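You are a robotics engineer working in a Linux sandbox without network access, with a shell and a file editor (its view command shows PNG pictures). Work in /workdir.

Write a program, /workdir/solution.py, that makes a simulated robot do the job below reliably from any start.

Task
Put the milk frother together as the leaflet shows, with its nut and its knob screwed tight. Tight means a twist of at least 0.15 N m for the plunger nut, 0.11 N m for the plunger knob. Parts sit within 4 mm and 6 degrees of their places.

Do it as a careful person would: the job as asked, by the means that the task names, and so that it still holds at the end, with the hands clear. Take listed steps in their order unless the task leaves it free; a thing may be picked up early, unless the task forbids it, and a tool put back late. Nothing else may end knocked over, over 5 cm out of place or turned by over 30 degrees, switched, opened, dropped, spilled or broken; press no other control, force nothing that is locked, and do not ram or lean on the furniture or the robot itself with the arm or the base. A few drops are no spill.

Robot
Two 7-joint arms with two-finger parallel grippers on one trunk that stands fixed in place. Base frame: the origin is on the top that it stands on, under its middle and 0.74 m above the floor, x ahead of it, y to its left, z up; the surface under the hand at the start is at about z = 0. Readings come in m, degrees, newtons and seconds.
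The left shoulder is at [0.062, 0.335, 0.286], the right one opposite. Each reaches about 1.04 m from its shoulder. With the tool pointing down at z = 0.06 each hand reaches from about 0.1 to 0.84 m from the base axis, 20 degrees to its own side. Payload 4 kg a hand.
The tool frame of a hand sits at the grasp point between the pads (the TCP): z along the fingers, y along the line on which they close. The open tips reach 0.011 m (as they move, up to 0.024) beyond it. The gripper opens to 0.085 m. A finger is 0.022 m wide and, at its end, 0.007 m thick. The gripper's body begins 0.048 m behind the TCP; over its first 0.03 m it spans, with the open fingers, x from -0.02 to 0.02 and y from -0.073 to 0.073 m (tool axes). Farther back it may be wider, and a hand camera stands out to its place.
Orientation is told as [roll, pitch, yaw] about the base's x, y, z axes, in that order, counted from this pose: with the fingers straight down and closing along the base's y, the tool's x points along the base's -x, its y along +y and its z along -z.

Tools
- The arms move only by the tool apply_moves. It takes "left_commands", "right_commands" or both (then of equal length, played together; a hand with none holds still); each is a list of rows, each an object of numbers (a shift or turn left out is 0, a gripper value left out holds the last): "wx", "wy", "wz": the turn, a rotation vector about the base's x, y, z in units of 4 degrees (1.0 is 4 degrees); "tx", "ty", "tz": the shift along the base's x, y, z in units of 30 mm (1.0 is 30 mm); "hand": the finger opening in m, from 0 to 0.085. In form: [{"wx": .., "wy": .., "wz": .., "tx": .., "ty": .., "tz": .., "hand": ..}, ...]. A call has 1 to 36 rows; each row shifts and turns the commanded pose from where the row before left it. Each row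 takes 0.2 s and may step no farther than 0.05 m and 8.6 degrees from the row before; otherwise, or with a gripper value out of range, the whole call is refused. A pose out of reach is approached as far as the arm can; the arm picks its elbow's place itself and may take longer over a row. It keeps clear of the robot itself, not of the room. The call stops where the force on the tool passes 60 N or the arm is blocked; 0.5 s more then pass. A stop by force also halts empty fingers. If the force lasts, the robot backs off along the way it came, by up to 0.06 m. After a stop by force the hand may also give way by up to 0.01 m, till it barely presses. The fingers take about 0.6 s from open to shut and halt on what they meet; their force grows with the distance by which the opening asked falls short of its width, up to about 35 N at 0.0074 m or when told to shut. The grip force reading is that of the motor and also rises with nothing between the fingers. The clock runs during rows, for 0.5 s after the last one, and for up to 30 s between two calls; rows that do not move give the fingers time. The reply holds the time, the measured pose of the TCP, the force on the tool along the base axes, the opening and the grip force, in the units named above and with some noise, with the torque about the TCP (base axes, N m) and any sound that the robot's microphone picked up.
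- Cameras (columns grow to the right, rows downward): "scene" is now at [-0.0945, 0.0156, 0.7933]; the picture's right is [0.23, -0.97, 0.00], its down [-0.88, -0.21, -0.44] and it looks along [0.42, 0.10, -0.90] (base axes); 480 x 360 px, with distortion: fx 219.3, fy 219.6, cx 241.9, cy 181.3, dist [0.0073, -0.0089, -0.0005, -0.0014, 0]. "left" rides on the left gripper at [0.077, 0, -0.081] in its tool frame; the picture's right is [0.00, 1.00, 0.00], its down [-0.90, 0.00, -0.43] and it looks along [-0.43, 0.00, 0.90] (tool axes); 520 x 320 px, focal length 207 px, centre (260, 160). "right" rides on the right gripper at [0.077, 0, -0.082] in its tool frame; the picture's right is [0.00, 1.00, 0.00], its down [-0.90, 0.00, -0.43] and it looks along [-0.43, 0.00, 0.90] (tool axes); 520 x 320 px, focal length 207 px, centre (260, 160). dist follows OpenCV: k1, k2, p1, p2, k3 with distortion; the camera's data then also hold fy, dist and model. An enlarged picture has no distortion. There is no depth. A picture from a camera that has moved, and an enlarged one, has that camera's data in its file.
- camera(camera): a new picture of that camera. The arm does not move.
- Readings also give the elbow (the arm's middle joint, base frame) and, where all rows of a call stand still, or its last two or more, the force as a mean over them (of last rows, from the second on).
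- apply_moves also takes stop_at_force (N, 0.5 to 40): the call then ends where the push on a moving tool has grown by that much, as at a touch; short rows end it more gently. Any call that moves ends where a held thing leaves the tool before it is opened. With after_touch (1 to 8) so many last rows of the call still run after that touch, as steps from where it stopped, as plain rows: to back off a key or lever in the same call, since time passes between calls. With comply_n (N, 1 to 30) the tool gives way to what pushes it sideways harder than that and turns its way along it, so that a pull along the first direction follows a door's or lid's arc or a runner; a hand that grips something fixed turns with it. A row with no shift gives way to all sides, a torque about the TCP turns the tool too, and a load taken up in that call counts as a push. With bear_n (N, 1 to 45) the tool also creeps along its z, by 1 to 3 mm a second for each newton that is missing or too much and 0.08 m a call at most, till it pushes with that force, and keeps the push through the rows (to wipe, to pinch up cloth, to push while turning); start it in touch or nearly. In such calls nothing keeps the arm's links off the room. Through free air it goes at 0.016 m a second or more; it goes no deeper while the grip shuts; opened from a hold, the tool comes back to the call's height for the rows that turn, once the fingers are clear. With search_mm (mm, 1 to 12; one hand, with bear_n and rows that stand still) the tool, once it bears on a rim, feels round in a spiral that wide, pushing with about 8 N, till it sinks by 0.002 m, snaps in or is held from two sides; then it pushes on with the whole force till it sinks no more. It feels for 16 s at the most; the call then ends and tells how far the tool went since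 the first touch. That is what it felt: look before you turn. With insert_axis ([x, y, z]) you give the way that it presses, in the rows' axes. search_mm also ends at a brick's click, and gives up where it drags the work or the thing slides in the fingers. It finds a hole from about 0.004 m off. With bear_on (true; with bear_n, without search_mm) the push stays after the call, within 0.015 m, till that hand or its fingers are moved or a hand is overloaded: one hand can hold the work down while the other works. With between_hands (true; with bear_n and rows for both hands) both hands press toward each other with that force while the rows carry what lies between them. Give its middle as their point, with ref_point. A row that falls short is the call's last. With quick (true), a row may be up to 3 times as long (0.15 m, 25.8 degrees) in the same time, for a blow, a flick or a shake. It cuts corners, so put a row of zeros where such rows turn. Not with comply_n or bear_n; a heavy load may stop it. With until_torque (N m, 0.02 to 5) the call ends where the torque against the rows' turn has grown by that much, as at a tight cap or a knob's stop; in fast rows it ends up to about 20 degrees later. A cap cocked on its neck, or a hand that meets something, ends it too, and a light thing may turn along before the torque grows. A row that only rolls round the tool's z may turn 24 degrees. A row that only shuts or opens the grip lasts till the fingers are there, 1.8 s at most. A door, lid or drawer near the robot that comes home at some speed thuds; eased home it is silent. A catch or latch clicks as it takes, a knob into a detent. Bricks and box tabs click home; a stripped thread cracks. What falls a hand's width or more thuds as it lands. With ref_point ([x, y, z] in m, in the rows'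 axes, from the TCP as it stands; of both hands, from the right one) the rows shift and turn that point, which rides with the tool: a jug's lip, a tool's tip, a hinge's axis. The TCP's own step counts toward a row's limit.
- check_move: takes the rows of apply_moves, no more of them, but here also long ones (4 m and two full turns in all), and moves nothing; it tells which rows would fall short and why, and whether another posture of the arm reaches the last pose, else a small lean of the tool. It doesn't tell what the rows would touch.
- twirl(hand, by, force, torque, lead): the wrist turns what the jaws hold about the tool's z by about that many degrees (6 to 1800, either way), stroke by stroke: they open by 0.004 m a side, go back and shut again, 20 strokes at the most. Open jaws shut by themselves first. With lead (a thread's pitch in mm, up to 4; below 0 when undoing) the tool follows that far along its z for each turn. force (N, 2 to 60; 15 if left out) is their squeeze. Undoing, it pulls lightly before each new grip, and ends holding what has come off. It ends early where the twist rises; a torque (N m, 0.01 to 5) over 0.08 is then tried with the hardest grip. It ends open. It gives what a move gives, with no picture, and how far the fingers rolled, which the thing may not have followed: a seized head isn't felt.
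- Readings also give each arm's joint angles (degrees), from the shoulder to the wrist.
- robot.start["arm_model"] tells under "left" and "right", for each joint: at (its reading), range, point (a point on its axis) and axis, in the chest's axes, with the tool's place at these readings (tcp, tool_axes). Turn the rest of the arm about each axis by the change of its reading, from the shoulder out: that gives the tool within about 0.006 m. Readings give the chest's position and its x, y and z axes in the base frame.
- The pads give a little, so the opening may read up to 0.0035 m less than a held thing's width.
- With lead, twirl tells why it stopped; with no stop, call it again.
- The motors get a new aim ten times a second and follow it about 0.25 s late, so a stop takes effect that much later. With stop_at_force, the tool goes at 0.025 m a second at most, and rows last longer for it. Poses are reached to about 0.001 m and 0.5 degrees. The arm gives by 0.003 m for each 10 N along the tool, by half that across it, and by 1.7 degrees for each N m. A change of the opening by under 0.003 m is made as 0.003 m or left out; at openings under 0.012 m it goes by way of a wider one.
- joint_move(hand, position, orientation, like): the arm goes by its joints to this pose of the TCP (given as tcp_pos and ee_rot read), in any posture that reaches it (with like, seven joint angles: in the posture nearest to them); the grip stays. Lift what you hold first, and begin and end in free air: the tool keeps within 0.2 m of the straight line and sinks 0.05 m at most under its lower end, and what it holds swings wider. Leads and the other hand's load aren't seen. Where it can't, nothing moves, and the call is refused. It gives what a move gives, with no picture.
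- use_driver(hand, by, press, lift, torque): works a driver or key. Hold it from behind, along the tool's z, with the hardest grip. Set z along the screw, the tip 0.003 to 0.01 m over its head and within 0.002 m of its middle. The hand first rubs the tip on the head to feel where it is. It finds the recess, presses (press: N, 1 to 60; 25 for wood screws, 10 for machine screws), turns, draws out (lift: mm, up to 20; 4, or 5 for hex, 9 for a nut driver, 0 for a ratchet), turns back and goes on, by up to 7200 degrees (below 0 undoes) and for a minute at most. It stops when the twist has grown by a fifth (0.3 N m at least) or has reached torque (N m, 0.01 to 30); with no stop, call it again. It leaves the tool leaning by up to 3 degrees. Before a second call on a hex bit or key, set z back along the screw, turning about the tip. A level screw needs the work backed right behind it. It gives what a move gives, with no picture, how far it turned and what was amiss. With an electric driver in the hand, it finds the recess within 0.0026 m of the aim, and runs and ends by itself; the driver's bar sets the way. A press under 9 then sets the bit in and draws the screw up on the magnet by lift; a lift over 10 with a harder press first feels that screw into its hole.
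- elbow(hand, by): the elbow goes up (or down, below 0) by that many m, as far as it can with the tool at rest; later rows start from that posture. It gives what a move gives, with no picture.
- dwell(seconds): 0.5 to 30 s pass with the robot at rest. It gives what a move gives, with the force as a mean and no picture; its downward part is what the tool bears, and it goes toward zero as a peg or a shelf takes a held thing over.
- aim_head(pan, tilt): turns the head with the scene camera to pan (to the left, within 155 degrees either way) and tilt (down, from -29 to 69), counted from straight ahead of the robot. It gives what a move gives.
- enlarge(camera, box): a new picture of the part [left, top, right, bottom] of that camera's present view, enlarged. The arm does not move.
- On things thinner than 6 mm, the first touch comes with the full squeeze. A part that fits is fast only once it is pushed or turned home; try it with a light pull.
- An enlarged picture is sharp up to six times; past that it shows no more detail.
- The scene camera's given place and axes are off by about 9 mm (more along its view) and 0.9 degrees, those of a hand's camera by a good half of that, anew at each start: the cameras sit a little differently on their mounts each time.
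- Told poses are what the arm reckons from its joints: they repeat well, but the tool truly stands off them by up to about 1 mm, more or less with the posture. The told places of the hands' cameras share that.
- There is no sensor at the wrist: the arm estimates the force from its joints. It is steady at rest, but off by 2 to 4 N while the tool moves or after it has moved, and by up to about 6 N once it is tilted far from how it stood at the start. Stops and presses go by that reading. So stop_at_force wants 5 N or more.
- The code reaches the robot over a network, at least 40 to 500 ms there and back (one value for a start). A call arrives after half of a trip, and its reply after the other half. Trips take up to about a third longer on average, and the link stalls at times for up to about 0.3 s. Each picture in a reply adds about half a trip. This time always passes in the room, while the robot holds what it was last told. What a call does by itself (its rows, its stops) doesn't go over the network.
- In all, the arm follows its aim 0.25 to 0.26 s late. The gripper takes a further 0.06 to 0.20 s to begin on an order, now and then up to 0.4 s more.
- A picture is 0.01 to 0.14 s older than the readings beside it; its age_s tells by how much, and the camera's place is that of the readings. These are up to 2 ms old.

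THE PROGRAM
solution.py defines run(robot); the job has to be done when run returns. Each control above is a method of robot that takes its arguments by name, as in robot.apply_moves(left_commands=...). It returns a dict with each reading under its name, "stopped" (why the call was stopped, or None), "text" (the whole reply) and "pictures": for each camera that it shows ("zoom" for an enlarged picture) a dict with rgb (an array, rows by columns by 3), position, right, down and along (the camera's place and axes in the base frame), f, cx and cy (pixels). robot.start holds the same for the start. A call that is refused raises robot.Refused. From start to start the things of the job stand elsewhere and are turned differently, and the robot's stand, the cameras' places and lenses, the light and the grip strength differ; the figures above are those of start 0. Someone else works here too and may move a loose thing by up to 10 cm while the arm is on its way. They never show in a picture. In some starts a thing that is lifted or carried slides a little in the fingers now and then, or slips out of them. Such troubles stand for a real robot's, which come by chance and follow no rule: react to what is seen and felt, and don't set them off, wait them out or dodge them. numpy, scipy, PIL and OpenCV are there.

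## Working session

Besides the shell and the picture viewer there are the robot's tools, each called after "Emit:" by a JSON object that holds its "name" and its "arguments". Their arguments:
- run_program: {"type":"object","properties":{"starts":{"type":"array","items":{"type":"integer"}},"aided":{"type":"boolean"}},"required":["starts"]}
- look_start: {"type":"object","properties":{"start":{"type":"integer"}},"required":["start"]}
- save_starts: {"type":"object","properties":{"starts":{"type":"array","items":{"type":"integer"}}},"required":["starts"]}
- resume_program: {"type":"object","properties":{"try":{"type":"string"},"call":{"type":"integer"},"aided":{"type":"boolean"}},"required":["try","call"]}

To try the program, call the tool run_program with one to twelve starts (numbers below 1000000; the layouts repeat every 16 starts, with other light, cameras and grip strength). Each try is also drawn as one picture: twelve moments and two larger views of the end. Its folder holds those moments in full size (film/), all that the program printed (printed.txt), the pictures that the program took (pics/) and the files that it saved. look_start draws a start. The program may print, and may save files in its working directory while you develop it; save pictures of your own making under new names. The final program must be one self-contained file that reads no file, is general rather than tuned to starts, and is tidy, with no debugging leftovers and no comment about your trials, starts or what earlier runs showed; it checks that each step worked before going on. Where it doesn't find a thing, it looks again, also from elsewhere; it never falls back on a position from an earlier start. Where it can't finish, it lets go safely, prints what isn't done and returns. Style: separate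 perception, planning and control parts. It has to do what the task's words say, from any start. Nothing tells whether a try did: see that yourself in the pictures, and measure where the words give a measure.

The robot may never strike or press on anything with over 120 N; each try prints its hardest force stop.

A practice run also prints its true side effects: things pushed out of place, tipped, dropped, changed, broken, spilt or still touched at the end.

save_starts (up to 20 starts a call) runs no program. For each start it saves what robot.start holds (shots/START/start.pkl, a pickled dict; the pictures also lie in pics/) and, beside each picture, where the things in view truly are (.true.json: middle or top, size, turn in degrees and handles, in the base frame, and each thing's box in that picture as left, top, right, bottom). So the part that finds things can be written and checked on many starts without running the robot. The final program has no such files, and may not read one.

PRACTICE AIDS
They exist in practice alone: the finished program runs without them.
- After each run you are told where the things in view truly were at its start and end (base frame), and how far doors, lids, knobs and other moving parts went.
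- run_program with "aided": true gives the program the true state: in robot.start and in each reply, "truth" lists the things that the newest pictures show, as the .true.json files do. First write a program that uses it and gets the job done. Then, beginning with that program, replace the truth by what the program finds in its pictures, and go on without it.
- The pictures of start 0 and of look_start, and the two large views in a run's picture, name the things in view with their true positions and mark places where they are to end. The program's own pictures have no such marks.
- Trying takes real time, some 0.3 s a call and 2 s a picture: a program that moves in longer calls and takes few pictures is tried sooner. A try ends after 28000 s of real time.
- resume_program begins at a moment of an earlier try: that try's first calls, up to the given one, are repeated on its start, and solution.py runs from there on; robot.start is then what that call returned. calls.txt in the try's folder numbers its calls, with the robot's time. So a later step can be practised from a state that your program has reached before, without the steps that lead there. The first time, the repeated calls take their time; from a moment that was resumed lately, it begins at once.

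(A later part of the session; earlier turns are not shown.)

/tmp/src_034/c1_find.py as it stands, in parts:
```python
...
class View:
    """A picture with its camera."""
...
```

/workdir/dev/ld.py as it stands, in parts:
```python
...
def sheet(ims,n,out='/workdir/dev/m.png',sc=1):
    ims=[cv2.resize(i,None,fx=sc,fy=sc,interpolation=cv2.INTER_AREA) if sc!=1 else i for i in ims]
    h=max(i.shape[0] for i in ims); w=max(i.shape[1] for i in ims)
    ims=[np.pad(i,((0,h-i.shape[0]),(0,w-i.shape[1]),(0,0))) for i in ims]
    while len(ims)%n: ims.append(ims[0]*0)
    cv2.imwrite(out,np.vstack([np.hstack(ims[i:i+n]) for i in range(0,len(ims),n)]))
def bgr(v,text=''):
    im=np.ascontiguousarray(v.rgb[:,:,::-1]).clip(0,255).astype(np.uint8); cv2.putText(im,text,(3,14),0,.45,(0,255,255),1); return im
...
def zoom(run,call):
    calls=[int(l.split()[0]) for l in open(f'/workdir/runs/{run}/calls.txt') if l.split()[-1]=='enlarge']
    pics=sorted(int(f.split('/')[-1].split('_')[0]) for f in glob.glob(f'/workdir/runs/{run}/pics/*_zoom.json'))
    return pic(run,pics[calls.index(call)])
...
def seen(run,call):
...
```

```bash
cd /workdir; python3 dev/tight.py '034*' | cut -c1-230; grep -n "attempt put the spacer" runs/034_start121/trace.txt | head -2; awk '/> attempt put the spacer/{n++} n==1' runs/034_start121/trace.txt | cut -c1-220 | head -50; echo; awk '/> attempt put the spacer/{n++} n==1' runs/034_start127/trace.txt | grep -E "lying|touch|stopped|TROUBLE|truth|start" | cut -c1-220 | head -20
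```

```text
034_start103 grip 23.5 nut rel 37 plunger 53 F 23 z -0.031  0/0 0/-1 24/-1 36/10 37/33 37/53 | knob rel 15 plunger 20 F 23 z 0.077  0/0 15/20
034_start113 grip 23.6 nut rel 43 plunger 58 F 23 z -0.031  0/0 4/-3 29/-3 40/2 41/11 42/17 43/41 43/58 | knob rel 19 plunger 17 F 22 z 0.077  0/0 19/17
034_start114 grip 40.7 nut rel 35 plunger 56 F 24 z -0.031  0/0 2/-1 21/5 26/24 31/36 35/56 | knob rel 14 plunger 25 F 23 z 0.077  0/0 14/25
034_start115 grip 34.3 nut rel 40 plunger 55 F 24 z -0.031  0/0 3/0 24/3 32/18 37/37 40/55 | knob rel 13 plunger 31 F 23 z 0.077  0/0 13/31
034_start116 grip 25.5 nut rel 41 plunger 61 F 24 z -0.031  0/0 0/-2 25/-2 35/9 41/26 41/42 41/61 | knob rel 14 plunger 27 F 26 z 0.077  0/0 14/27
034_start117 grip 42.5 nut rel 31 plunger 64 F 22 z -0.031  0/0 2/-3 21/1 31/16 32/40 31/64 | knob rel 14 plunger 29 F 22 z 0.077  0/0 14/29
034_start120 grip 35.6 nut rel 36 plunger 59 F 22 z -0.031  0/0 0/-1 18/6 26/19 33/37 36/59 | knob rel 12 plunger 26 F 23 z 0.077  0/0 12/26
034_start121 grip 20.0 
034_start124 grip 40.3 nut rel 34 plunger 56 F 22 z -0.031  0/0 3/-1 21/5 31/21 34/42 34/56 | knob rel 15 plunger 22 F 23 z 0.077  0/0 15/22
034_start127 grip 38.4 nut rel 34 plunger 51 F 23 z -0.031  0/0 2/-2 27/-2 32/17 34/39 34/51 | knob rel 13 plunger 29 F 22 z 0.077  0/0 13/29
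034_start70 grip 40.6 nut rel 34 plunger 49 F 22 z -0.031  0/0 -1/-1 23/-1 32/15 33/38 34/49 | knob rel 16 plunger 67 F 27 z 0.077  0/0 16/28 16/27 16/67
034_start75 grip 31.4 nut rel 42 plunger 47 F 24 z -0.031  0/0 2/-1 27/-1 38/12 41/30 42/47 | knob rel 15 plunger 29 F 23 z 0.077  0/0 15/29
225:  93  143.0 > attempt put the spacer on the rod .
  93  143.0 > attempt put the spacer on the rod .
  93  143.0   > fit spacer .
  93  143.0     > pick spacer (left, right)
  93  143.0       > approach spacer (left, right)
  93  143.0         < rest left array(680, 4) -> Plan(left 2 [ 10.  -4.   0. 112.   0.  72.  50.]) cpu 0.1
  93  143.0         start make room Plan(left 2 [ 10.  -4.   0. 112.   0.  72.  50.])
  94  146.5         . swing left [325.8 282.9 300. ] tilt 180.0 -> None | at [325.6 283.  300.1] tilt 179.8 open 0.0321 grip 0.0 F [0.7 2.2 0.2] Tz 0.16 q [ 12.  -4.   2. 112.   0.  72.  50.]
  94  146.5         start reach the spacer Plan(right 5 [ 50.  15.   0. 102.  -0.  63.  85.])
  95  149.7         . swing right [305.5 -31.5 240. ] tilt 180.0 -> None | at [305.5 -31.3 239.3] tilt 179.9 open 0.0853 grip 0.0 F [-0.2  0.3  0.2] Tz 0.16 q [ 48.  15.  -3. 102.   1.  63.  84.]
  96  150.9         . grip right 0.038 -> None | at [305.5 -31.4 239.5] tilt 179.9 open 0.0383 grip 0.1 F [-0.2  0.4  0.2] Tz 0.16 q [ 48.  15.  -3. 102.   1.  63.  84.]
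  96  150.9         > glance . [305.5 -31.5   0. ] 0.3
  97  150.9              leads {'jug': [(1.0, [311, 128])], 'spacer': [(0.99, [300, -29]), (0.49, [305, -31])], 'fine sieve': [(0.73, [482, 327]), (0.38, [483, 328])], 'nut': [(0.75, [164, -57]), (0.45, [220, 19])], 'lid
  98  153.2         . go right [305.5 -31.5 111. ] tilt 180.0 -> None | at [305.4 -31.4 111. ] tilt 179.9 open 0.0383 grip 0.0 F [-0.7  2.1  0.5] Tz 0.18 q [ 49.  26.  -2. 114.   1.  40.  83.]
  98  153.2         > inspect right spacer
  99  153.2             lying spacer [301.2 -29.2   0. ] tilt 0.0 score 0.65 truth centre [0.302, -0.029, 0.006] yaw -42.0
  99  153.2         < inspect -> True cpu 0.9
  99  153.2       < approach -> (right, Plan(right 4 [ 51.  15.   0. 103.  -0.  63.  84.])) cpu 2.7
  99  153.2       > take right spacer [301.2 -29.2   0. ] tilt 0.0 array(3, 4, 4)
 102  159.0         . go right [301.2 -29.2  41. ] tilt 180.0 -> None | at [301.2 -28.8  40.8] tilt 179.9 open 0.0383 grip 0.0 F [-1.9  1.2  0.1] Tz 0.2 q [ 50.  35.  -2. 118.   3.  27.  82.]
 103  160.7              ! stopped: stopped in row 5 (right hand): the force on the tool changed by as much as was asked; the commanded pose now lies on the row's line, as far along as the tool got | z 0.0328 F [-2.1, 2.
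 103  160.7         . touch right 0.003 -> True | at [301.2 -29.4  32.8] tilt 179.6 open 0.0383 grip 0.1 F [-2.1  2.3  1.6] Tz -0.01 q [ 50.  36.  -2. 118.   3.  26.  81.]
 103  160.7         TROUBLE the hand met something on its way to the spacer
 103  160.7       TROUBLE the hand met something on its way to the spacer
 103  160.7     TROUBLE the hand met something on its way to the spacer
 103  160.7   > let_go
 104  161.8     . grip right 0.0503 -> None | at [301.1 -29.5  32.8] tilt 179.6 open 0.0505 grip 0.1 F [-2.1  2.5  0.9] Tz -0.02 q [ 50.  36.  -2. 118.   3.  26.  81.]
 105  164.0     . go right [300.6 -29.5 240. ] tilt 179.6 -> None | at [300.7 -29.4 240.1] tilt 179.6 open 0.0505 grip 0.0 F [-2.4  1.2 -0.2] Tz 0.08 q [ 47.  15.  -6. 103.   2.  63.  82.]
 105  164.0     < rest left array(34, 4) -> Plan(left 0 [ 10.  -4.   0. 112.   0.  72.  50.]) cpu 0.1
 105  164.0     start rest Plan(left 0 [ 10.  -4.   0. 112.   0.  72.  50.])
 106  165.2       . go left [325.8 282.9 300. ] tilt 180.0 -> None | at [325.8 282.7 300. ] tilt 179.9 open 0.0321 grip 0.1 F [0.7 2.3 0.2] Tz 0.14 q [ 12.  -4.   2. 112.   0.  72.  50.]
 106  165.2     . swing left [325.8 282.9 300. ] tilt 180.0 -> None | at [325.8 282.7 300. ] tilt 179.9 open 0.0321 grip 0.1 F [0.7 2.3 0.2] Tz 0.14 q [ 12.  -4.   2. 112.   0.  72.  50.]
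 106  165.2     < rest right array(34, 4) -> Plan(right 1 [50.  8.  0. 99. -0. 73. 70.]) cpu 0.1
 106  165.2     start rest Plan(right 1 [50.  8.  0. 99. -0. 73. 70.])
 107  166.7     . swing right [291.3 -54.4 300. ] tilt 180.0 -> None | at [291.2 -55.1 300.5] tilt 179.8 open 0.0505 grip 0.1 F [-1.   2.9 -1.3] Tz 0.0 q [47.  8. -4. 99.  0. 73. 70.]
 107  166.7   > fit spacer .
 107  166.7     > pick spacer (left, right)
 107  166.7       > approach spacer (left, right)
 107  166.7         start reach the spacer Plan(right 3 [ 51.  15.   0. 103.  -0.  63.  84.])
 108  169.0         . swing right [301.2 -29.2 240. ] tilt 180.0 -> None | at [301.3 -29.1 239.6] tilt 179.9 open 0.0505 grip 0.2 F [-1.1  1.7  0. ] Tz 0.1 q [ 49.  15.  -3. 102.   1.  63.  83.]
 109  170.1         . grip right 0.038 -> None | at [301.7 -29.4 239.7] tilt 179.9 open 0.0389 grip 0.0 F [-1.7  1.9 -1. ] Tz 0.09 q [ 49.  15.  -3. 102.   1.  63.  83.]
 109  170.1         > glance . [301.2 -29.2   0. ] 0.3
 110  170.1              leads {'jug': [(1.0, [311, 128])], 'spacer': [(0.99, [299, -29]), (0.5, [301, -29])], 'fine sieve': [(0.73, [482, 327]), (0.38, [483, 328])], 'nut': [(0.74, [163, -57]), (0.45, [233, -7])], 'lid'
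 111  172.3         . go right [301.2 -29.2 111. ] tilt 180.0 -> None | at [301.  -29.6 111.3] tilt 179.9 open 0.0389 grip 0.1 F [-1.1  1.1  0.5] Tz 0.1 q [ 50.  26.  -2. 114.   2.  40.  82.]
 111  172.3         > inspect right spacer
 112  172.3             lying spacer [301.5 -29.3   0. ] tilt 0.0 score 0.65 truth centre [0.302, -0.029, 0.006] yaw -42.0
 112  172.3         < inspect -> True cpu 1.0
 112  172.3       < approach -> (right, Plan(right 3 [ 51.  15.   0. 103.  -0.  63.  84.])) cpu 2.6
 112  172.3       > take right spacer [301.5 -29.3   0. ] tilt 0.0 array(3, 4, 4)
 115  178.3         . go right [301.5 -29.3  41. ] tilt 180.0 -> None | at [300.9 -29.   40.7] tilt 179.9 open 0.0383 grip 0.0 F [-1.5 -0.7 -1.1] Tz 0.19 q [ 50.  35.  -2. 118.   3.  28.  81.]
 116  180.0              ! stopped: stopped in row 5 (right hand): the force on the tool changed by as much as was asked; the commanded pose now lies on the row's line, as far along as the tool got | z 0.0329 F [-0.5, 2.

  92  154.8         start reach the spacer Plan(right 11 [73. 51.  0. 40.  7. 96. 48.])
  97  165.8             lying spacer [288.5 217.   10. ] tilt 0.0 score 0.69 truth centre [0.288, 0.217, 0.016] yaw 2.0
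 101  173.5              ! stopped: stopped in row 3 (right hand): the force on the tool changed by as much as was asked; the commanded pose now lies on the row's line, as far along as the tool got | z 0.0483 F [-0.1, -0
 101  173.5         . touch right 0.003 -> True | at [285.9 219.5  48.3] tilt 170.3 open 0.0380 grip 0.1 F [-0.1 -0.9 -1.2] Tz 0.09 q [71. 58. -1. 62.  9. 67. 45.]
 101  173.5         TROUBLE the hand met something on its way to the spacer
 101  173.5       TROUBLE the hand met something on its way to the spacer
 101  173.5     TROUBLE the hand met something on its way to the spacer
 103  177.0     start rest Plan(left 5 [  80.  -18.   97.   91.   18.   86. -104.])
 104  178.3     start rest Plan(right 3 [50.  6.  0. 90. -0. 84. 10.])
 105  181.5         start reach the spacer Plan(right 7 [72. 50.  0. 42.  7. 95. 48.])
 110  188.7             lying spacer [288.4 217.4  10. ] tilt 0.0 score 0.68 truth centre [0.288, 0.217, 0.016] yaw 2.0
 114  197.1         . touch right 0.003 -> False | at [287.7 218.5  36.3] tilt 170.1 open 0.0380 grip 0.0 F [-1.1  1.3  1.7] Tz 0.03 q [72. 59.  1. 62.  7. 66. 46.]
 115  198.4                 * truth sieve spacer [0.288, 0.218, 0.016] 15.0 [0.018, 0.018, 0.011]
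 116  202.1                 * truth sieve spacer [0.28, 0.23, 0.219] 15.0 [0.018, 0.018, 0.011]
 117  202.1               held spacer [281.2 230.6 213.9] tilt 0.1 in tool [ 3.2  0.9 26.2] tilt 170.1 moved [0.8 0.5 0.2] score 0.70 truth centre [0.28, 0.23, 0.219] yaw 15.0
 117  202.1       > start_on_rod right
 117  202.1           start fit the spacer Plan(right 1 [68. 34.  0. 65.  6. 89. 37.])
 118  205.1                   * truth sieve spacer [0.281, 0.122, 0.257] 0.0 [0.018, 0.018, 0.011]
 119  205.1               rim [315.7 149.  115. ] share 0.97 r 0.0390 truth centre [0.329, 0.135, 0.063] yaw -135.0
 120  205.1               standing rod end [316.2 148.3  14. ] moved [ 0.5 -0.7  0. ] score 0.81 truth centre [0.315, 0.148, 0.089] yaw -135.0
```

```bash
cd /workdir; cat src/d_planning.py
```

```text
# ======================================================================================
# Planning
# ======================================================================================

SIDES = ('left', 'right')
FINGERTIP, OPEN_FINGERTIP = 0.024, 0.011    # beyond the TCP, with the fingers nearly shut and wide open
PAD_HALF_WIDTH = 0.011
FINGER_ROOM = 0.02          # how much wider than a part the fingers open
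READY = 0.085               # how far back from a part the hand looks at it
ROD_IN_VIEW = (0.035, 0.04, 0.11)       # where, in the tool frame, no held part hides the rod's tip
WRENCH_SLOPE, WRENCH_TURN = 32.0, 25.0  # of the hand that takes the nut from the side
WRIST_END = 162.0           # strokes of the wrist go from minus this to plus this
TRAVEL_HEIGHT = 0.24
CEILING = 0.775             # shelves may hang above this
JOINT_SPEED = 17.0
IMPOSSIBLE = 500.0          # plans are costed in seconds; this much rules one out
MAST = [(0, 0, 0.02, 0.06), (0, 0, 0.06, 0.055)] + [
    (-0.125 * (z - 0.1), 0, z, 0.035) for z in np.arange(0.1, 0.85, 0.04)]


def hand_balls(opening):
    """Balls (x, y, z, radius in the tool frame) that fill the hand and wrist."""
    y = opening / 2
    tips = [(x, s * (y + 0.005), 0.016, 0.008) for x in (-0.004, 0.004) for s in (-1, 1)]
    fingers = [(0, s * (y + out), z, radius) for s in (-1, 1)
               for out, z, radius in ((0.007, -0.002, 0.012), (0.016, -0.025, 0.017))]
    body = [(0, across, -0.062, 0.022) for across in (-0.052, -0.026, 0, 0.026, 0.052)]
    camera = [(0.078, 0, -0.092, 0.024)] + [(0.055, s, -0.15, 0.024) for s in (-0.025, 0.025)]
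    wrist = [(0, 0, -z, radius) for z, radius in ((0.108, 0.042), (0.15, 0.048), (0.19, 0.048), (0.23, 0.048),
                                                  (0.27, 0.058), (0.31, 0.058))]
    return np.array(tips + fingers + body + camera + wrist)


def rolling(balls):
    """Balls that cover these at any roll of the tool."""
    rolls = pose(0 * UP, rotation(np.arange(60, 360, 60)[:, None] * UP))
    return np.concatenate([balls, *balls_at(rolls, balls[length(balls[:, :2]) > 0.04])])


def straight_grasp(part):
    """The pose in the tool frame of a part that is held along its axis."""
    return pose((FINGERTIP - part.reach + part.grip) * UP, TOOL_DOWN)


def held_balls(part, grasp):
    """The hand's balls, and small ones on the outside of a part that has this pose in the tool frame."""
    points = [radius * heading(bearing) + height * UP
              for radius, bottom, top in part.drums for height in np.arange(bottom, top, 0.05)
              for bearing in np.arange(0, 360, 45 if radius > 0.02 else 120)]
    return np.r_[hand_balls(part.width), np.c_[carry(grasp, points), np.full(len(points), 0.002)]]


def balls_at(poses, balls):
    centres = carry(poses, balls[:, :3])
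    return np.concatenate([centres, np.broadcast_to(balls[:, 3:], centres.shape[:-1] + (1,))], -1)


def gap(balls, others):
    """Least distance from each set of balls to the others."""
    row = balls.reshape(-1, 4)
    pieces = np.array_split(row, 1 + len(row) * len(others) // 500_000)
    nearest = np.concatenate([(cdist(piece[:, :3], others[:, :3]) - others[:, 3]).min(1) for piece in pieces])
    return (nearest - row[:, 3]).reshape(balls.shape[:-1]).min(-1)


def shortfall(room, wanted, least=0.0):
    """The cost of having less room than is wanted."""
    share = np.clip((wanted - room) / (wanted - least), 0, None)
    return 20 * share ** 2 + IMPOSSIBLE * (share > 1)


def outside_box(excess):
    """Signed distance to a box or drum, from how far a point is beyond each pair of its faces."""
    return length(np.maximum(excess, 0)) + np.minimum(excess.max(-1), 0)


class Chain:
    """The kinematics of one arm."""

    def __init__(self, start, side):
        model = start['arm_model'][side]
        chest = pose(start['chest position'], np.array(start['chest axes']).T)
        self.at, self.limits = np.array(model['at']), np.array(model['range'])
        self.points = carry(chest, model['point'])
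        self.axes = unit(model['axis']) @ chest[:3, :3].T
        self.tool = chest @ pose(model['tcp'], np.array(model['tool_axes']).T)
        self.foot = self.points[0] * FLAT
        self.column = np.array([(*self.foot[:2], z, 0.055) for z in np.linspace(0.03, self.points[1, 2], 7)])

    def forward(self, joints):
        """Tool poses, joint places and joint axes for these joint angles."""
        spins = rotation((joints - self.at)[..., None] * self.axes)
        steps = pose(self.points - (spins @ self.points[..., None])[..., 0], spins)
        link, points, directions = np.eye(4), [], []
        for index in range(7):
            link = link @ steps[..., index, :, :]
            points.append(link[..., :3, :3] @ self.points[index] + origin(link))
            directions.append(link[..., :3, :3] @ self.axes[index])
        return link @ self.tool, np.stack(points, -2), np.stack(directions, -2)

    def inverse(self, targets, joints, rounds, moving=1.0):
        """The least change of the moving joints that reaches the targets, and whether it does."""
        for _ in range(rounds):
            tools, points, directions = self.forward(joints)
            miss = np.concatenate([origin(targets) - origin(tools),
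                                   0.3 * np.radians(turn_between(tools, targets))], -1)
            sweep = np.cross(directions, origin(tools)[..., None, :] - points)
            effect = np.swapaxes(np.concatenate([sweep, 0.3 * directions], -1), -1, -2) * moving
            back = np.swapaxes(effect, -1, -2)
            step = (back @ np.linalg.solve(effect @ back + 1e-4 * np.eye(6), miss[..., None]))[..., 0]
            joints = joints + np.degrees(step) / np.maximum(1, 2 * np.abs(step).max(-1, keepdims=True))
        return joints, length(miss) < 0.002

    def postures(self, targets, swivels, present):
        """Postures that reach the targets, elbow up or like the present one, each with its target's index."""
        wrists = origin(backed(targets, 0.31)) - self.foot
        bearings = np.degrees(np.arctan2(wrists[:, 1], wrists[:, 0])) * self.axes[0, 2]
        seeds = np.array([(-swivel, 20, swivel, 100, 0, bend, roll)
                          for swivel in swivels for bend in (60, -50) for roll in (-90, 90)], float)
        index = np.repeat(np.arange(len(targets)), len(seeds))
        joints = np.tile(seeds, (len(targets), 1))
        joints[:, 0] += bearings[index]
        if abs(present[2]) > 20:
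            index, joints = np.r_[index, :len(targets)], np.r_[joints, [present] * len(targets)]
        joints, reached = self.inverse(targets[index], joints, 20, np.array([1, 1, 0, 1, 1, 1, 1]))
        joints = (joints + 180) % 360 - 180
        good = reached & (self.slack(joints) > 0) & (np.abs(joints[:, 0]) < 150)
        _, first = np.unique(np.c_[index, np.round(joints / 5)][good], axis=0, return_index=True)
        return joints[good][first], index[good][first]

    def follow(self, routes, joints):
        """The postures that the arm goes through along each route, and whether it gets through."""
        path, through = [], True
        for stage in range(routes.shape[-3]):
            joints, reached = self.inverse(routes[..., stage, :, :], joints, 3)
            path.append(joints)
            through = through & reached
        return np.stack(path, -2), through

    def legs(self, start, end):
        """Postures on the even way to another, so close that the tool strays and sinks little between them."""
        path = np.linspace(start, end, 21)
        points = origin(self.forward(path)[0])
        stray = cdist(points, np.linspace(points[0], points[-1], 21)).min(1).max()
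        if stray < 0.16 and points[:, 2].min() > points[[0, -1], 2].min() - 0.035:
            return []
        middle = path[5 + np.argmax(np.minimum(np.abs(path[5:16, 5]), 25) - np.abs(np.linspace(-1, 1, 11)))]
        return [*self.legs(start, middle), middle, *self.legs(middle, end)]

    def wrist(self, joints):
        """The last joint's angle, counted about the tool's z."""
        return joints[..., 6] * np.sign(dot(self.axes[6], self.tool[:3, 2]))

    def strokes(self, tool, joints):
        """The postures that the arm goes through as its wrist turns a downward tool from end to end."""
        joints = self.inverse(tool, joints, 10)[0]
        turns = np.linspace(0, self.wrist(joints) + np.array([-WRIST_END, WRIST_END]), 20).T
        return self.follow(turned(tool, turns[..., None] * UP, origin(tool)), np.stack([joints] * 2))[0].reshape(-1, 7)

    def slack(self, joints):
        """Degrees left to the nearest joint limit, straight elbow or straight wrist."""
        limits = np.minimum(joints - self.limits[:, 0], self.limits[:, 1] - joints).min(-1)
        return np.minimum(limits, np.minimum(joints[..., 3] - 12, np.abs(joints[..., 5]) - 8))

    def balls(self, joints, hand):
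        """Balls that fill the hand, the forearm and the upper arm."""
        tools, points, _ = self.forward(joints)
        shoulder, elbow, wrist = points[..., 1, :], points[..., 3, :], points[..., 5, :]
        links = [end + share * (elbow - end) for end in (wrist, shoulder) for share in np.linspace(0.15, 1, 6)]
        links = np.stack(links, -2)
        links = np.concatenate([links, np.full(links.shape[:-1] + (1,), 0.055)], -1)
        return np.concatenate([balls_at(tools, hand), links], -2)


class Scene:
    """What is known of the table: the loose things, the board and the big things at the back."""

    def __init__(self):
        self.things = {}
        self.board = self.backdrop = self.walls = None

    def lay_out(self, board, backdrop, robot):
        """No wall stands between the bare stretches of the table and the robot's balls."""
        self.board, self.backdrop = board, backdrop
        beside = robot[:, None, :3] + (robot[:, None, 3:] + 0.06) * heading(np.arange(0, 360, 45))
        self.walls = ConvexHull(np.r_[backdrop.bare, beside.reshape(-1, 3)][:, :2]).equations

    def off_board(self, points):
        """Signed distance to the board's outline, positive beside it."""
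        local = (points - origin(self.board.place)) @ self.board.place[:3, :2]
        return outside_box(np.abs(local) - self.board.half_size)

    def ground(self, points):
        return BOARD_TOP * (self.off_board(points) < 0)

    def room_to_things(self, balls, ignore=()):
        points, room = balls[..., :3], np.ones(balls.shape[:-1])
        for name, place in self.things.items():
            if name in ignore:
                continue
            drums = [(0, *drum) for drum in PARTS[name].drums] + [HANDLE] * (name == JUG)
            local = (points - origin(place)) @ place[:3, :3]
            for offset, radius, bottom, top in drums:
                excess = np.stack([np.hypot(local[..., 0] - offset, local[..., 1]) - radius,
                                   np.abs(local[..., 2] - (bottom + top) / 2) - (top - bottom) / 2], -1)
                room = np.minimum(room, outside_box(excess))
        return (room - balls[..., 3]).min(-1)

    def room_to_backdrop(self, balls):
        """The leaflet, and whatever else hides much of the table, is taken to lean back from its foot."""
        height = balls[..., 2]
        room = np.maximum(0.49 * height - 0.87 * self.backdrop.depth(balls), height - 0.28)
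        return (room - 1.4 * balls[..., 3]).min(-1)

    def room_to_walls(self, balls):
        return -(balls[..., :2] @ self.walls[:, :2].T + self.walls[:, 2] + balls[..., 3:]).max((-1, -2))

    def risk(self, balls, ignore=()):
        """The cost of passing through these sets of balls, one path for each leading index."""
        bulk = balls[..., balls.reshape(-1, *balls.shape[-2:])[0, :, 3] > 0.01, :]
        cost = shortfall(self.room_to_things(balls, ignore).min(-1), 0.02, -0.002)
        cost += shortfall((bulk[..., 2] - bulk[..., 3] - self.ground(bulk[..., :3])).min((-1, -2)), 0.008, -0.004)
        cost += shortfall(CEILING - (bulk[..., 2] + bulk[..., 3]).max((-1, -2)), 0.012)
        cost += shortfall(self.room_to_backdrop(bulk).min(-1), 0.03, -0.015)
        cost += shortfall(gap(balls, np.array(MAST)).min(-1), 0.03, -0.005)
        return cost + shortfall(self.room_to_walls(bulk).min(-1), 0.055, 0.02)


def spun_round(tools, pivots, step=15):
    """Tool poses at every turn about the vertical through their pivots, along a new first axis."""
    turns = np.arange(0, 360, step)[:, None] * UP
    return turned(tools, turns.reshape(-1, *(1,) * (tools.ndim - 2), 3), pivots)


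def aimed(tools, point, spot):
    """Tool poses shifted so that the point lies at that spot of the tool's frame."""
    return shifted(tools, point - carry(tools, [spot])[..., 0, :])


def raised(tools, name=None):
    """Tool poses lifted to where the hand, with that part in it, passes over everything."""
    height = TRAVEL_HEIGHT + 0.07 * (name in (PLUNGER, LOADED))
    return shifted(tools, np.maximum(height - origin(tools)[..., 2:], 0) * UP)


def total_cost(plans):
    return sum(plan.cost for plan in plans)


def grasps(part, place, floor):
    """Tool poses that take a part across its axis, how far each leans from it, and how shallow it is."""
    axis = place[:3, 2]
    level = np.cross(UP, axis) if abs(axis[2]) < 0.9999 else np.array([0.0, 1.0, 0.0])
    facing = axes(-axis, np.cross(axis, level))
    spin, lean = (grid.ravel() for grid in np.meshgrid(np.arange(0, 360, 15), np.arange(-180, 180, 5)))
    frames = facing @ rotation(spin[:, None] * UP) @ rotation(lean[:, None] * [0, 1, 0])
    x, y, z = np.moveaxis(frames, -1, 0)
    lean = np.minimum(np.abs(lean), 180 - np.abs(lean)) if part.reversible else np.abs(lean)

    # A slanted pad takes the part nearer to its low corner, which stays off the floor or the disc.
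    centre = origin(place) + part.grip * axis
    normal, depth = (axis, part.grip - part.disc) if part.disc else (UP, centre[2] - floor - 0.0005)
    aside = np.clip(0.012 * (x @ normal), -0.006, 0.006)
    sag = (PAD_HALF_WIDTH - np.abs(aside)) * np.abs(x @ normal) + (part.width / 2 + 0.012) * np.abs(y @ normal)
    reach = np.minimum(np.maximum(part.reach, 0.0001 * lean),
                       (depth - 0.001 - sag) / np.maximum(-z @ normal, 0.1))
    fingertip = np.interp(part.width, (0.05, 0.085), (FINGERTIP, OPEN_FINGERTIP))
    tools = pose(centre + aside[:, None] * x + (reach - fingertip)[:, None] * z, frames)
    usable = (angle(z, -UP) < 68) & (reach > -0.0006) & ((lean > 15) | (lean % 10 == 0))
    if part.disc:
        usable &= lean <= 35
    return tools[usable], lean[usable], np.maximum(part.reach - reach, 0)[usable]


@dataclass
class Plan:
    side: str
    stations: np.ndarray    # the poses that the tool goes through
    joints: np.ndarray      # the posture at the first of them
    via: np.ndarray         # a posture on the way there, or None
    swept: np.ndarray       # balls that cover the arm on its way there and along the route
    cost: float


class Planner:
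    """Chooses where and how the arms go, from their present postures."""

    def __init__(self, scene, arms):
        self.scene, self.arms = scene, arms

    def other(self, side):
        return self.arms['left' if side == 'right' else 'right']

    def transfers(self, side, ends, hand, ignore, past):
        """Ways by the joints to each of these postures: straight, shoulder first and shoulder last.

        Returns, for each way, the posture halfway, the swept balls and the cost.
        """
        chain, joints, shoulder = self.arms[side].chain, self.arms[side].joints, np.arange(7) == 0
        vias = np.stack([(joints + ends) / 2, np.where(shoulder, ends, joints), np.where(shoulder, joints, ends)], 1)
        corners, share = vias[:, :, None], np.linspace(0.2, 1, 5)[:, None]
        legs = [joints + share * (corners - joints), corners + share * (ends[:, None, None] - corners)]
        swept = chain.balls(np.concatenate(legs, 2), hand)
        costs = (self.scene.risk(swept, ignore) + [0, 6, 6]
                 + shortfall(self.scene.room_to_things(swept).min(-1), 0.025, 0.005)
                 + shortfall(gap(swept, self.other(side).chain.column).min(-1), 0.07, 0.04))
        return vias, swept, costs + (shortfall(gap(swept, self.other(side).balls()).min(-1), 0.05) if past else 0)

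    def cheapest(self, sides, stations, costs, hand, ignore=(), swivels=(0,), extra=None, past=False):
        """The best of many routes, for one of these arms that goes by its joints to the route's start.

        `extra` adds costs by first postures and swept balls. With `past`, the other arm stays where it is.
        """
        stations = np.stack(np.broadcast_arrays(*stations)).reshape(len(stations), -1, 4, 4)
        if stations.shape[1] == 0:
            return None
        routes = route(*stations)
        balls = balls_at(routes, hand)
        costs = np.ravel(costs) + self.scene.risk(balls, ignore)
        plans = []
        for side in sides:
            chain, joints, column = self.arms[side].chain, self.arms[side].joints, self.other(side).chain.column
            rough = (costs + shortfall(gap(balls, chain.column).min(-1), 0.06, 0.025)
                     + shortfall(gap(balls, column).min(-1), 0.09, 0.04))
            short = np.argsort(rough)[:min(150, np.sum(rough < IMPOSSIBLE))]
            starts, index = chain.postures(routes[short, 0], swivels, joints) if len(short) else ([], [])
            if not len(index):
                continue
            index = short[index]
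            paths, through = chain.follow(routes[index], starts)
            swept = chain.balls(paths, hand)
            totals = (rough[index] + self.scene.risk(swept, ignore) + IMPOSSIBLE * ~through
                      + shortfall(gap(swept, column).min(-1), 0.07, 0.04)
                      + shortfall(chain.slack(paths).min(-1), 14, 2)
                      + np.abs(starts - joints).max(-1) / JOINT_SPEED + np.abs(starts[:, 2]) / 30
                      + 15 * (starts[:, 5] < 0) + (0 if extra is None else extra(starts, swept)))
            few = np.argsort(totals)[:24]
            vias, swings, tolls = self.transfers(side, starts[few], hand, ignore, past)
            rank, way = np.unravel_index(np.argmin(totals[few, None] + tolls), tolls.shape)
            best = few[rank]
            plans.append(Plan(side, stations[:, index[best]], starts[best], vias[rank, way] if way else None,
                              np.r_[swings[rank, way], swept[best]].reshape(-1, 4), totals[best] + tolls[rank, way]))
        return min((plan for plan in plans if plan.cost < IMPOSSIBLE), key=lambda plan: plan.cost, default=None)

    def rest(self, side, avoid):
        """A place, high up and near the arm's own foot, where it waits clear of the given balls."""
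        foot, hand = self.arms[side].chain.foot, hand_balls(self.arms[side].opening)
        places = np.array([foot + reach * heading(np.sign(foot[1]) * bearing) + height * UP
                           for bearing in (-50, -30, -10, 15, 35) for reach in (0.27, 0.36) for height in (0.3, 0.36)])
        return self.cheapest([side], [spun_round(pose(places, TOOL_DOWN), places, 60)], 0, hand, past=True,
                             extra=lambda _, swept: shortfall(gap(swept[:, -1], avoid), 0.13, 0.01))

    def look(self, sides, point, height):
        """A pose at that height from which the hand's camera looks down on a point."""
        tools = np.stack([aimed(pose(point, TOOL_DOWN), point, (ahead, 0, height - point[2]))
                          for ahead in (0.05, -0.02, -0.1)])
        return self.cheapest(sides, [spun_round(tools, point, 30)], np.tile([0, 1, 5], 12), hand_balls(0.085))

    def peer(self, sides):
        """A pose from which an empty hand looks down into the jug."""
        tip = origin(self.scene.things[JUG]) + (JUG_FLOOR + ROD_LENGTH) * UP
        return self.cheapest(sides, [spun_round(aimed(pose(tip, TOOL_DOWN), tip, ROD_IN_VIEW), tip, 30)], 0,
                             hand_balls(0.085))

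    def calibration(self, side):
        """Poses from which the hand's camera sees the jug's rim: from opposite sides, near and far, and abreast."""
        rim = origin(self.scene.things[JUG]) + RIM_HEIGHT * UP
        stations = [spun_round(aimed(pose(rim, rotation(yaw * UP) @ TOOL_DOWN), rim, spot), rim)
                    for yaw, *spot in ((0, 0.05, 0, 0.19), (0, 0.045, 0, 0.08), (90, 0.045, 0.05, 0.1),
                                       (90, 0.045, -0.05, 0.1), (180, 0.045, 0, 0.08), (180, 0.05, 0, 0.19))]
        return self.cheapest([side], stations, 0, hand_balls(0.085))

    def pick(self, sides, name, place, near=None):
        """Stations: above the part, ready to take it, at it. With `near`, the hand is about ready at that pose."""
        part = PARTS[name].as_it_lies(place)
        on_table = origin(place)[2] + lowest(part, place[:3, 2]) < BOARD_TOP / 2
        tools, lean, shallow = grasps(part, place, 0 if on_table else BOARD_TOP)
        ready, hand = backed(tools, READY), hand_balls(part.width + FINGER_ROOM)
        tips = balls_at(tools, hand[:4])
        low = tips[..., 2] - tips[..., 3] < BOARD_TOP
        over_edge = low * np.clip(0.012 - self.scene.off_board(tips[..., :3]), 0, None)
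        costs = (lean / 3 + (15 if part is PARTS[name] else 150) * (lean > part.lean)
                 + 1000 * shallow + 2000 * on_table * over_edge.max(-1))
        if near is not None:
            costs += IMPOSSIBLE * ((length(turn_between(near, ready)) > 32)
                                   | (length(origin(near) - origin(ready)) > 0.05))
        return self.cheapest(sides, [raised(ready, name), ready, tools], costs, hand,
                             (name, PLUNGER) if name == LOADED else (name,))

    def free_spots(self, reach):
        """Level places up to so far along the board that have room for a part, the roomiest first."""
        spots = carry(self.scene.board.place, [(along, across, 0) for along in np.arange(-reach, reach + 0.01, 0.03)
                                               for across in (-0.06, 0, 0.06)])
        spots = spots[np.abs(self.scene.off_board(spots) - 0.01) > 0.048]
        spots[:, 2] = self.scene.ground(spots)
        room = self.scene.room_to_things(np.c_[spots + 0.005 * UP, np.zeros(len(spots))][:, None], (LOADED,))
        return spots[np.argsort(-room)[:np.sum(room > 0.05)]]

    def set_down(self, side, part, grasp, spots):
        """Stations: above a spot, the held part on it as upright as the hand allows, the hand drawn back."""
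        tool = np.linalg.inv(grasp)
        lean = angle(tool[:3, 2], -UP)
        tilts = np.array([tilt for tilt in part.drops if lean - part.slant < tilt <= lean or tilt > 100])
        frames = rotation(tilts[:, None] * unit(np.cross(UP, tool[:3, 2]) + 1e-6 * FLAT))
        places = pose(spots[:, None] - lowest(part, frames[..., 2])[:, None] * UP, frames)
        tools = spun_round(places @ tool, origin(places), 20)
        stations = [raised(tools, part.name), tools, raised(backed(tools, READY), part.name)]
        costs = np.broadcast_to(tilts * (1 + (tilts > 25)), tools.shape[:-2])
        return self.cheapest([side], stations, costs, held_balls(part, grasp), (part.name,))

    def fitting(self, side, part, grasp):
        """Stations: where the camera sees past the held part to the jug, the part over its place, the part in it."""
        jug = origin(self.scene.things[JUG])
        if part.name in (PLUNGER, LOADED):
            mouth, spot, depth = jug + RIM_HEIGHT * UP, (0.05, 0.08, 0.2), RIM_HEIGHT - JUG_FLOOR
        else:
            mouth, spot, depth = jug + (JUG_FLOOR + ROD_LENGTH) * UP, ROD_IN_VIEW, 0.005 if part.name == KNOB else 0.06
        tools = spun_round(upright(mouth) @ np.linalg.inv(grasp), mouth)
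        hand = held_balls(part, grasp)
        stations = [aimed(tools, mouth, spot), shifted(tools, 0.02 * UP), shifted(tools, -depth * UP)]
        if part.name == KNOB:
            return self.cheapest_for_strokes(side, stations, hand, PARTS)
        return self.cheapest([side], stations, 0, hand, PARTS)

    def fitters(self, part):
        """The arms that get at the jug well with a part that they hold straight."""
        plans = list(filter(None, (self.fitting(side, part, straight_grasp(part)) for side in self.arms)))
        return [plan.side for plan in plans if plan.cost < min(plan.cost for plan in plans) + 20]

    def cheapest_for_strokes(self, side, stations, hand, ignore, past=False):
        """The best route for an arm whose wrist then goes to and fro, which also swings the elbow."""
        plan = self.cheapest([side], stations, 0, rolling(hand), ignore, past=past,
                             extra=lambda starts, _: np.abs(starts[:, 6]) / 8)
        if plan is None:
            return None
        chain = self.arms[side].chain
        swept = chain.balls(chain.strokes(plan.stations[-1], plan.joints), hand)
        cost = plan.cost + self.scene.risk(swept, ignore)
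        return replace(plan, swept=np.r_[plan.swept, swept.reshape(-1, 4)], cost=cost) if cost < IMPOSSIBLE else None

    def twirl(self, side, foot, past=False):
        """Stations for a hand that turns the rod from above: over it, at it."""
        tools = spun_round(pose(foot + (ROD_LENGTH - 0.004) * UP, TOOL_DOWN), foot, 60)
        return self.cheapest_for_strokes(side, [shifted(tools, 0.11 * UP), tools], hand_balls(0.02), (LOADED,), past)

    def wrench(self, top, foot):
        """Stations for the other hand, which comes from the side to the nut, turns it and leaves."""
        chain, hand = self.arms[top.side].chain, rolling(hand_balls(0.02))
        waiting, working = (chain.balls(chain.inverse(tool, top.joints, 10)[0], hand) for tool in top.stations)
        elbows = chain.balls(chain.strokes(top.stations[-1], top.joints)[4::5], hand[:0])
        working = np.r_[working, elbows.reshape(-1, 4)]

        def crowding(_, swept):
            low = swept[..., 0, 2] < 0.1
            return shortfall(np.where(low, gap(swept, working), gap(swept, waiting)).min(-1), 0.04, 0.015)

        nut = foot + (SEATS[NUT] + NUT_THREAD + PARTS[NUT].grip + 0.002) * UP
        level = axes(heading(0.0) * np.cos(np.radians(WRENCH_SLOPE)) - UP * np.sin(np.radians(WRENCH_SLOPE)), -UP)
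        tools = spun_round(backed(pose(nut, level), FINGERTIP - 0.007), nut, 5)
        ready, ends = backed(tools, 0.06), turned(tools, -WRENCH_TURN * UP, nut)
        stations = [raised(backed(tools, 0.13)), ready, tools, between(tools, ends, 2)[:, 0], ends, tools, ready]
        return self.cheapest([self.other(top.side).side], stations, 0, hand_balls(PARTS[NUT].width + FINGER_ROOM),
                             (LOADED,), (-50, -25, 0, 25, 50), crowding)

    def two_hands(self, foot):
        """Plans for a hand on the rod and a hand on the nut, with the plunger standing there."""
        tops = [self.twirl(side, foot) for side in self.arms]
        pairs = [(top, self.wrench(top, foot)) for top in tops if top is not None]
        return min((pair for pair in pairs if pair[1] is not None), key=total_cost, default=None)

    def workplace(self, place):
        """An arm to carry the plunger from that place, and a spot where both hands get at it well."""
        picks = list(filter(None, (self.pick([side], LOADED, place) for side in self.arms)))
        best, least = None, np.inf
        for spot in sorted(self.free_spots(0.3), key=lambda spot: -spot[2]):
            pair = self.two_hands(spot)
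            work = np.inf if pair is None else total_cost(pair) + 10 * (spot[2] < BOARD_TOP)
            for pick in picks if work < least else ():
                tools = spun_round(shifted(pick.stations[-1], spot - origin(place)), spot, 20)
                put = self.cheapest([pick.side], [raised(tools, LOADED), tools], 0, hand_balls(0.02), (LOADED,))
                if put is not None and work + pick.cost + put.cost < least:
                    best, least = (pick.side, spot), work + pick.cost + put.cost
            if least < 25:
                break
        if best is None:
            raise Trouble('there is no room to screw the nut down')
        return best
```

```bash
cd /workdir; grep -E "truth green|calibrated|> survey" runs/034_start121/trace.txt | cut -c1-200; cat > /tmp/v1.py <<'EOF'
exec(open('/workdir/dev/ld.py').read())
run='034_start121'
sheet([bgr(seen(run,c),str(c)) for c in (97,99,112)]+[bgr(View(zoom(run,3)),'3')],2,sc=1.3)
EOF
sed -n 1,12p runs/034_start121/calls.txt; python3 /tmp/v1.py; grep -E "start reach the spacer|\. touch" runs/034_start121/trace.txt | cut -c1-150 | tail -12
```

```text
   1    1.0             * truth green board [0.315, 0.148, 0.005] -135.0 [0.46, 0.21, 0.01]
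   2    2.3     > survey
  22   26.9         calibrated [310.6 127.7 115. ] share 0.89 errors [0.016, 1.569, -3.821, -0.098, -0.405, 1.022, -0.04, -0.093, 0.0] truth centre [0.324, 0.115, 0.063] yaw -133.0
  38   56.8         calibrated [309.5 128.  115. ] share 0.88 errors [-2.465, 0.107, -1.505, 0.272, -0.2, -0.462, 0.088, -0.008, 0.0] truth centre [0.324, 0.115, 0.063] yaw -133.0
1 1.0 s apply_moves
2 2.3 s apply_moves
3 2.4 s enlarge
4 2.8 s enlarge
5 4.6 s enlarge
6 6.5 s enlarge
7 9.9 s joint_move
8 11.3 s joint_move
9 12.2 s apply_moves
10 12.3 s enlarge
11 14.1 s apply_moves
12 14.2 s enlarge
  94  146.5         start reach the spacer Plan(right 5 [ 50.  15.   0. 102.  -0.  63.  85.])
 103  160.7         . touch right 0.003 -> True | at [301.2 -29.4  32.8] tilt 179.6 open 0.0383 grip 0.1 F [-2.1  2.3  1.6] Tz -0.01 q [ 50.  36.  -2.
 107  166.7         start reach the spacer Plan(right 3 [ 51.  15.   0. 103.  -0.  63.  84.])
 116  180.0         . touch right 0.003 -> True | at [301.4 -29.8  32.9] tilt 179.9 open 0.0383 grip 0.0 F [-0.5  2.9  1. ] Tz 0.16 q [ 50.  36.  -2. 
 120  186.0         start reach the spacer Plan(right 3 [ 51.  15.   0. 103.  -0.  63.  84.])
 129  199.7         . touch right 0.003 -> True | at [301.  -28.7  32.8] tilt 179.5 open 0.0383 grip 0.6 F [-2.2  2.2  2.1] Tz 0.11 q [ 51.  36.  -1. 
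 133  205.9         start reach the spacer Plan(right 3 [ 51.  15.   0. 103.  -0.  63.  84.])
 142  219.0         . touch right 0.003 -> True | at [302.5 -28.1  32.9] tilt 179.9 open 0.0389 grip 0.0 F [-2.9  0.7 -0.7] Tz 0.12 q [ 50.  36.  -2. 
 146  225.3         start reach the spacer Plan(right 3 [ 51.  15.   0. 103.  -0.  63.  84.])
 155  238.4         . touch right 0.003 -> True | at [301.7 -28.9  32.8] tilt 179.9 open 0.0389 grip 0.1 F [-0.1  2.7 -0.1] Tz 0.15 q [ 50.  36.  -2. 
 159  244.4         start reach the spacer Plan(right 4 [ 51.  15.   0. 103.  -0.  63.  84.])
 168  257.5         . touch right 0.003 -> True | at [301.  -29.9  32.9] tilt 179.9 open 0.0375 grip 0.1 F [-0.8  0.9 -0.3] Tz 0.01 q [ 49.  36.  -2. 
```

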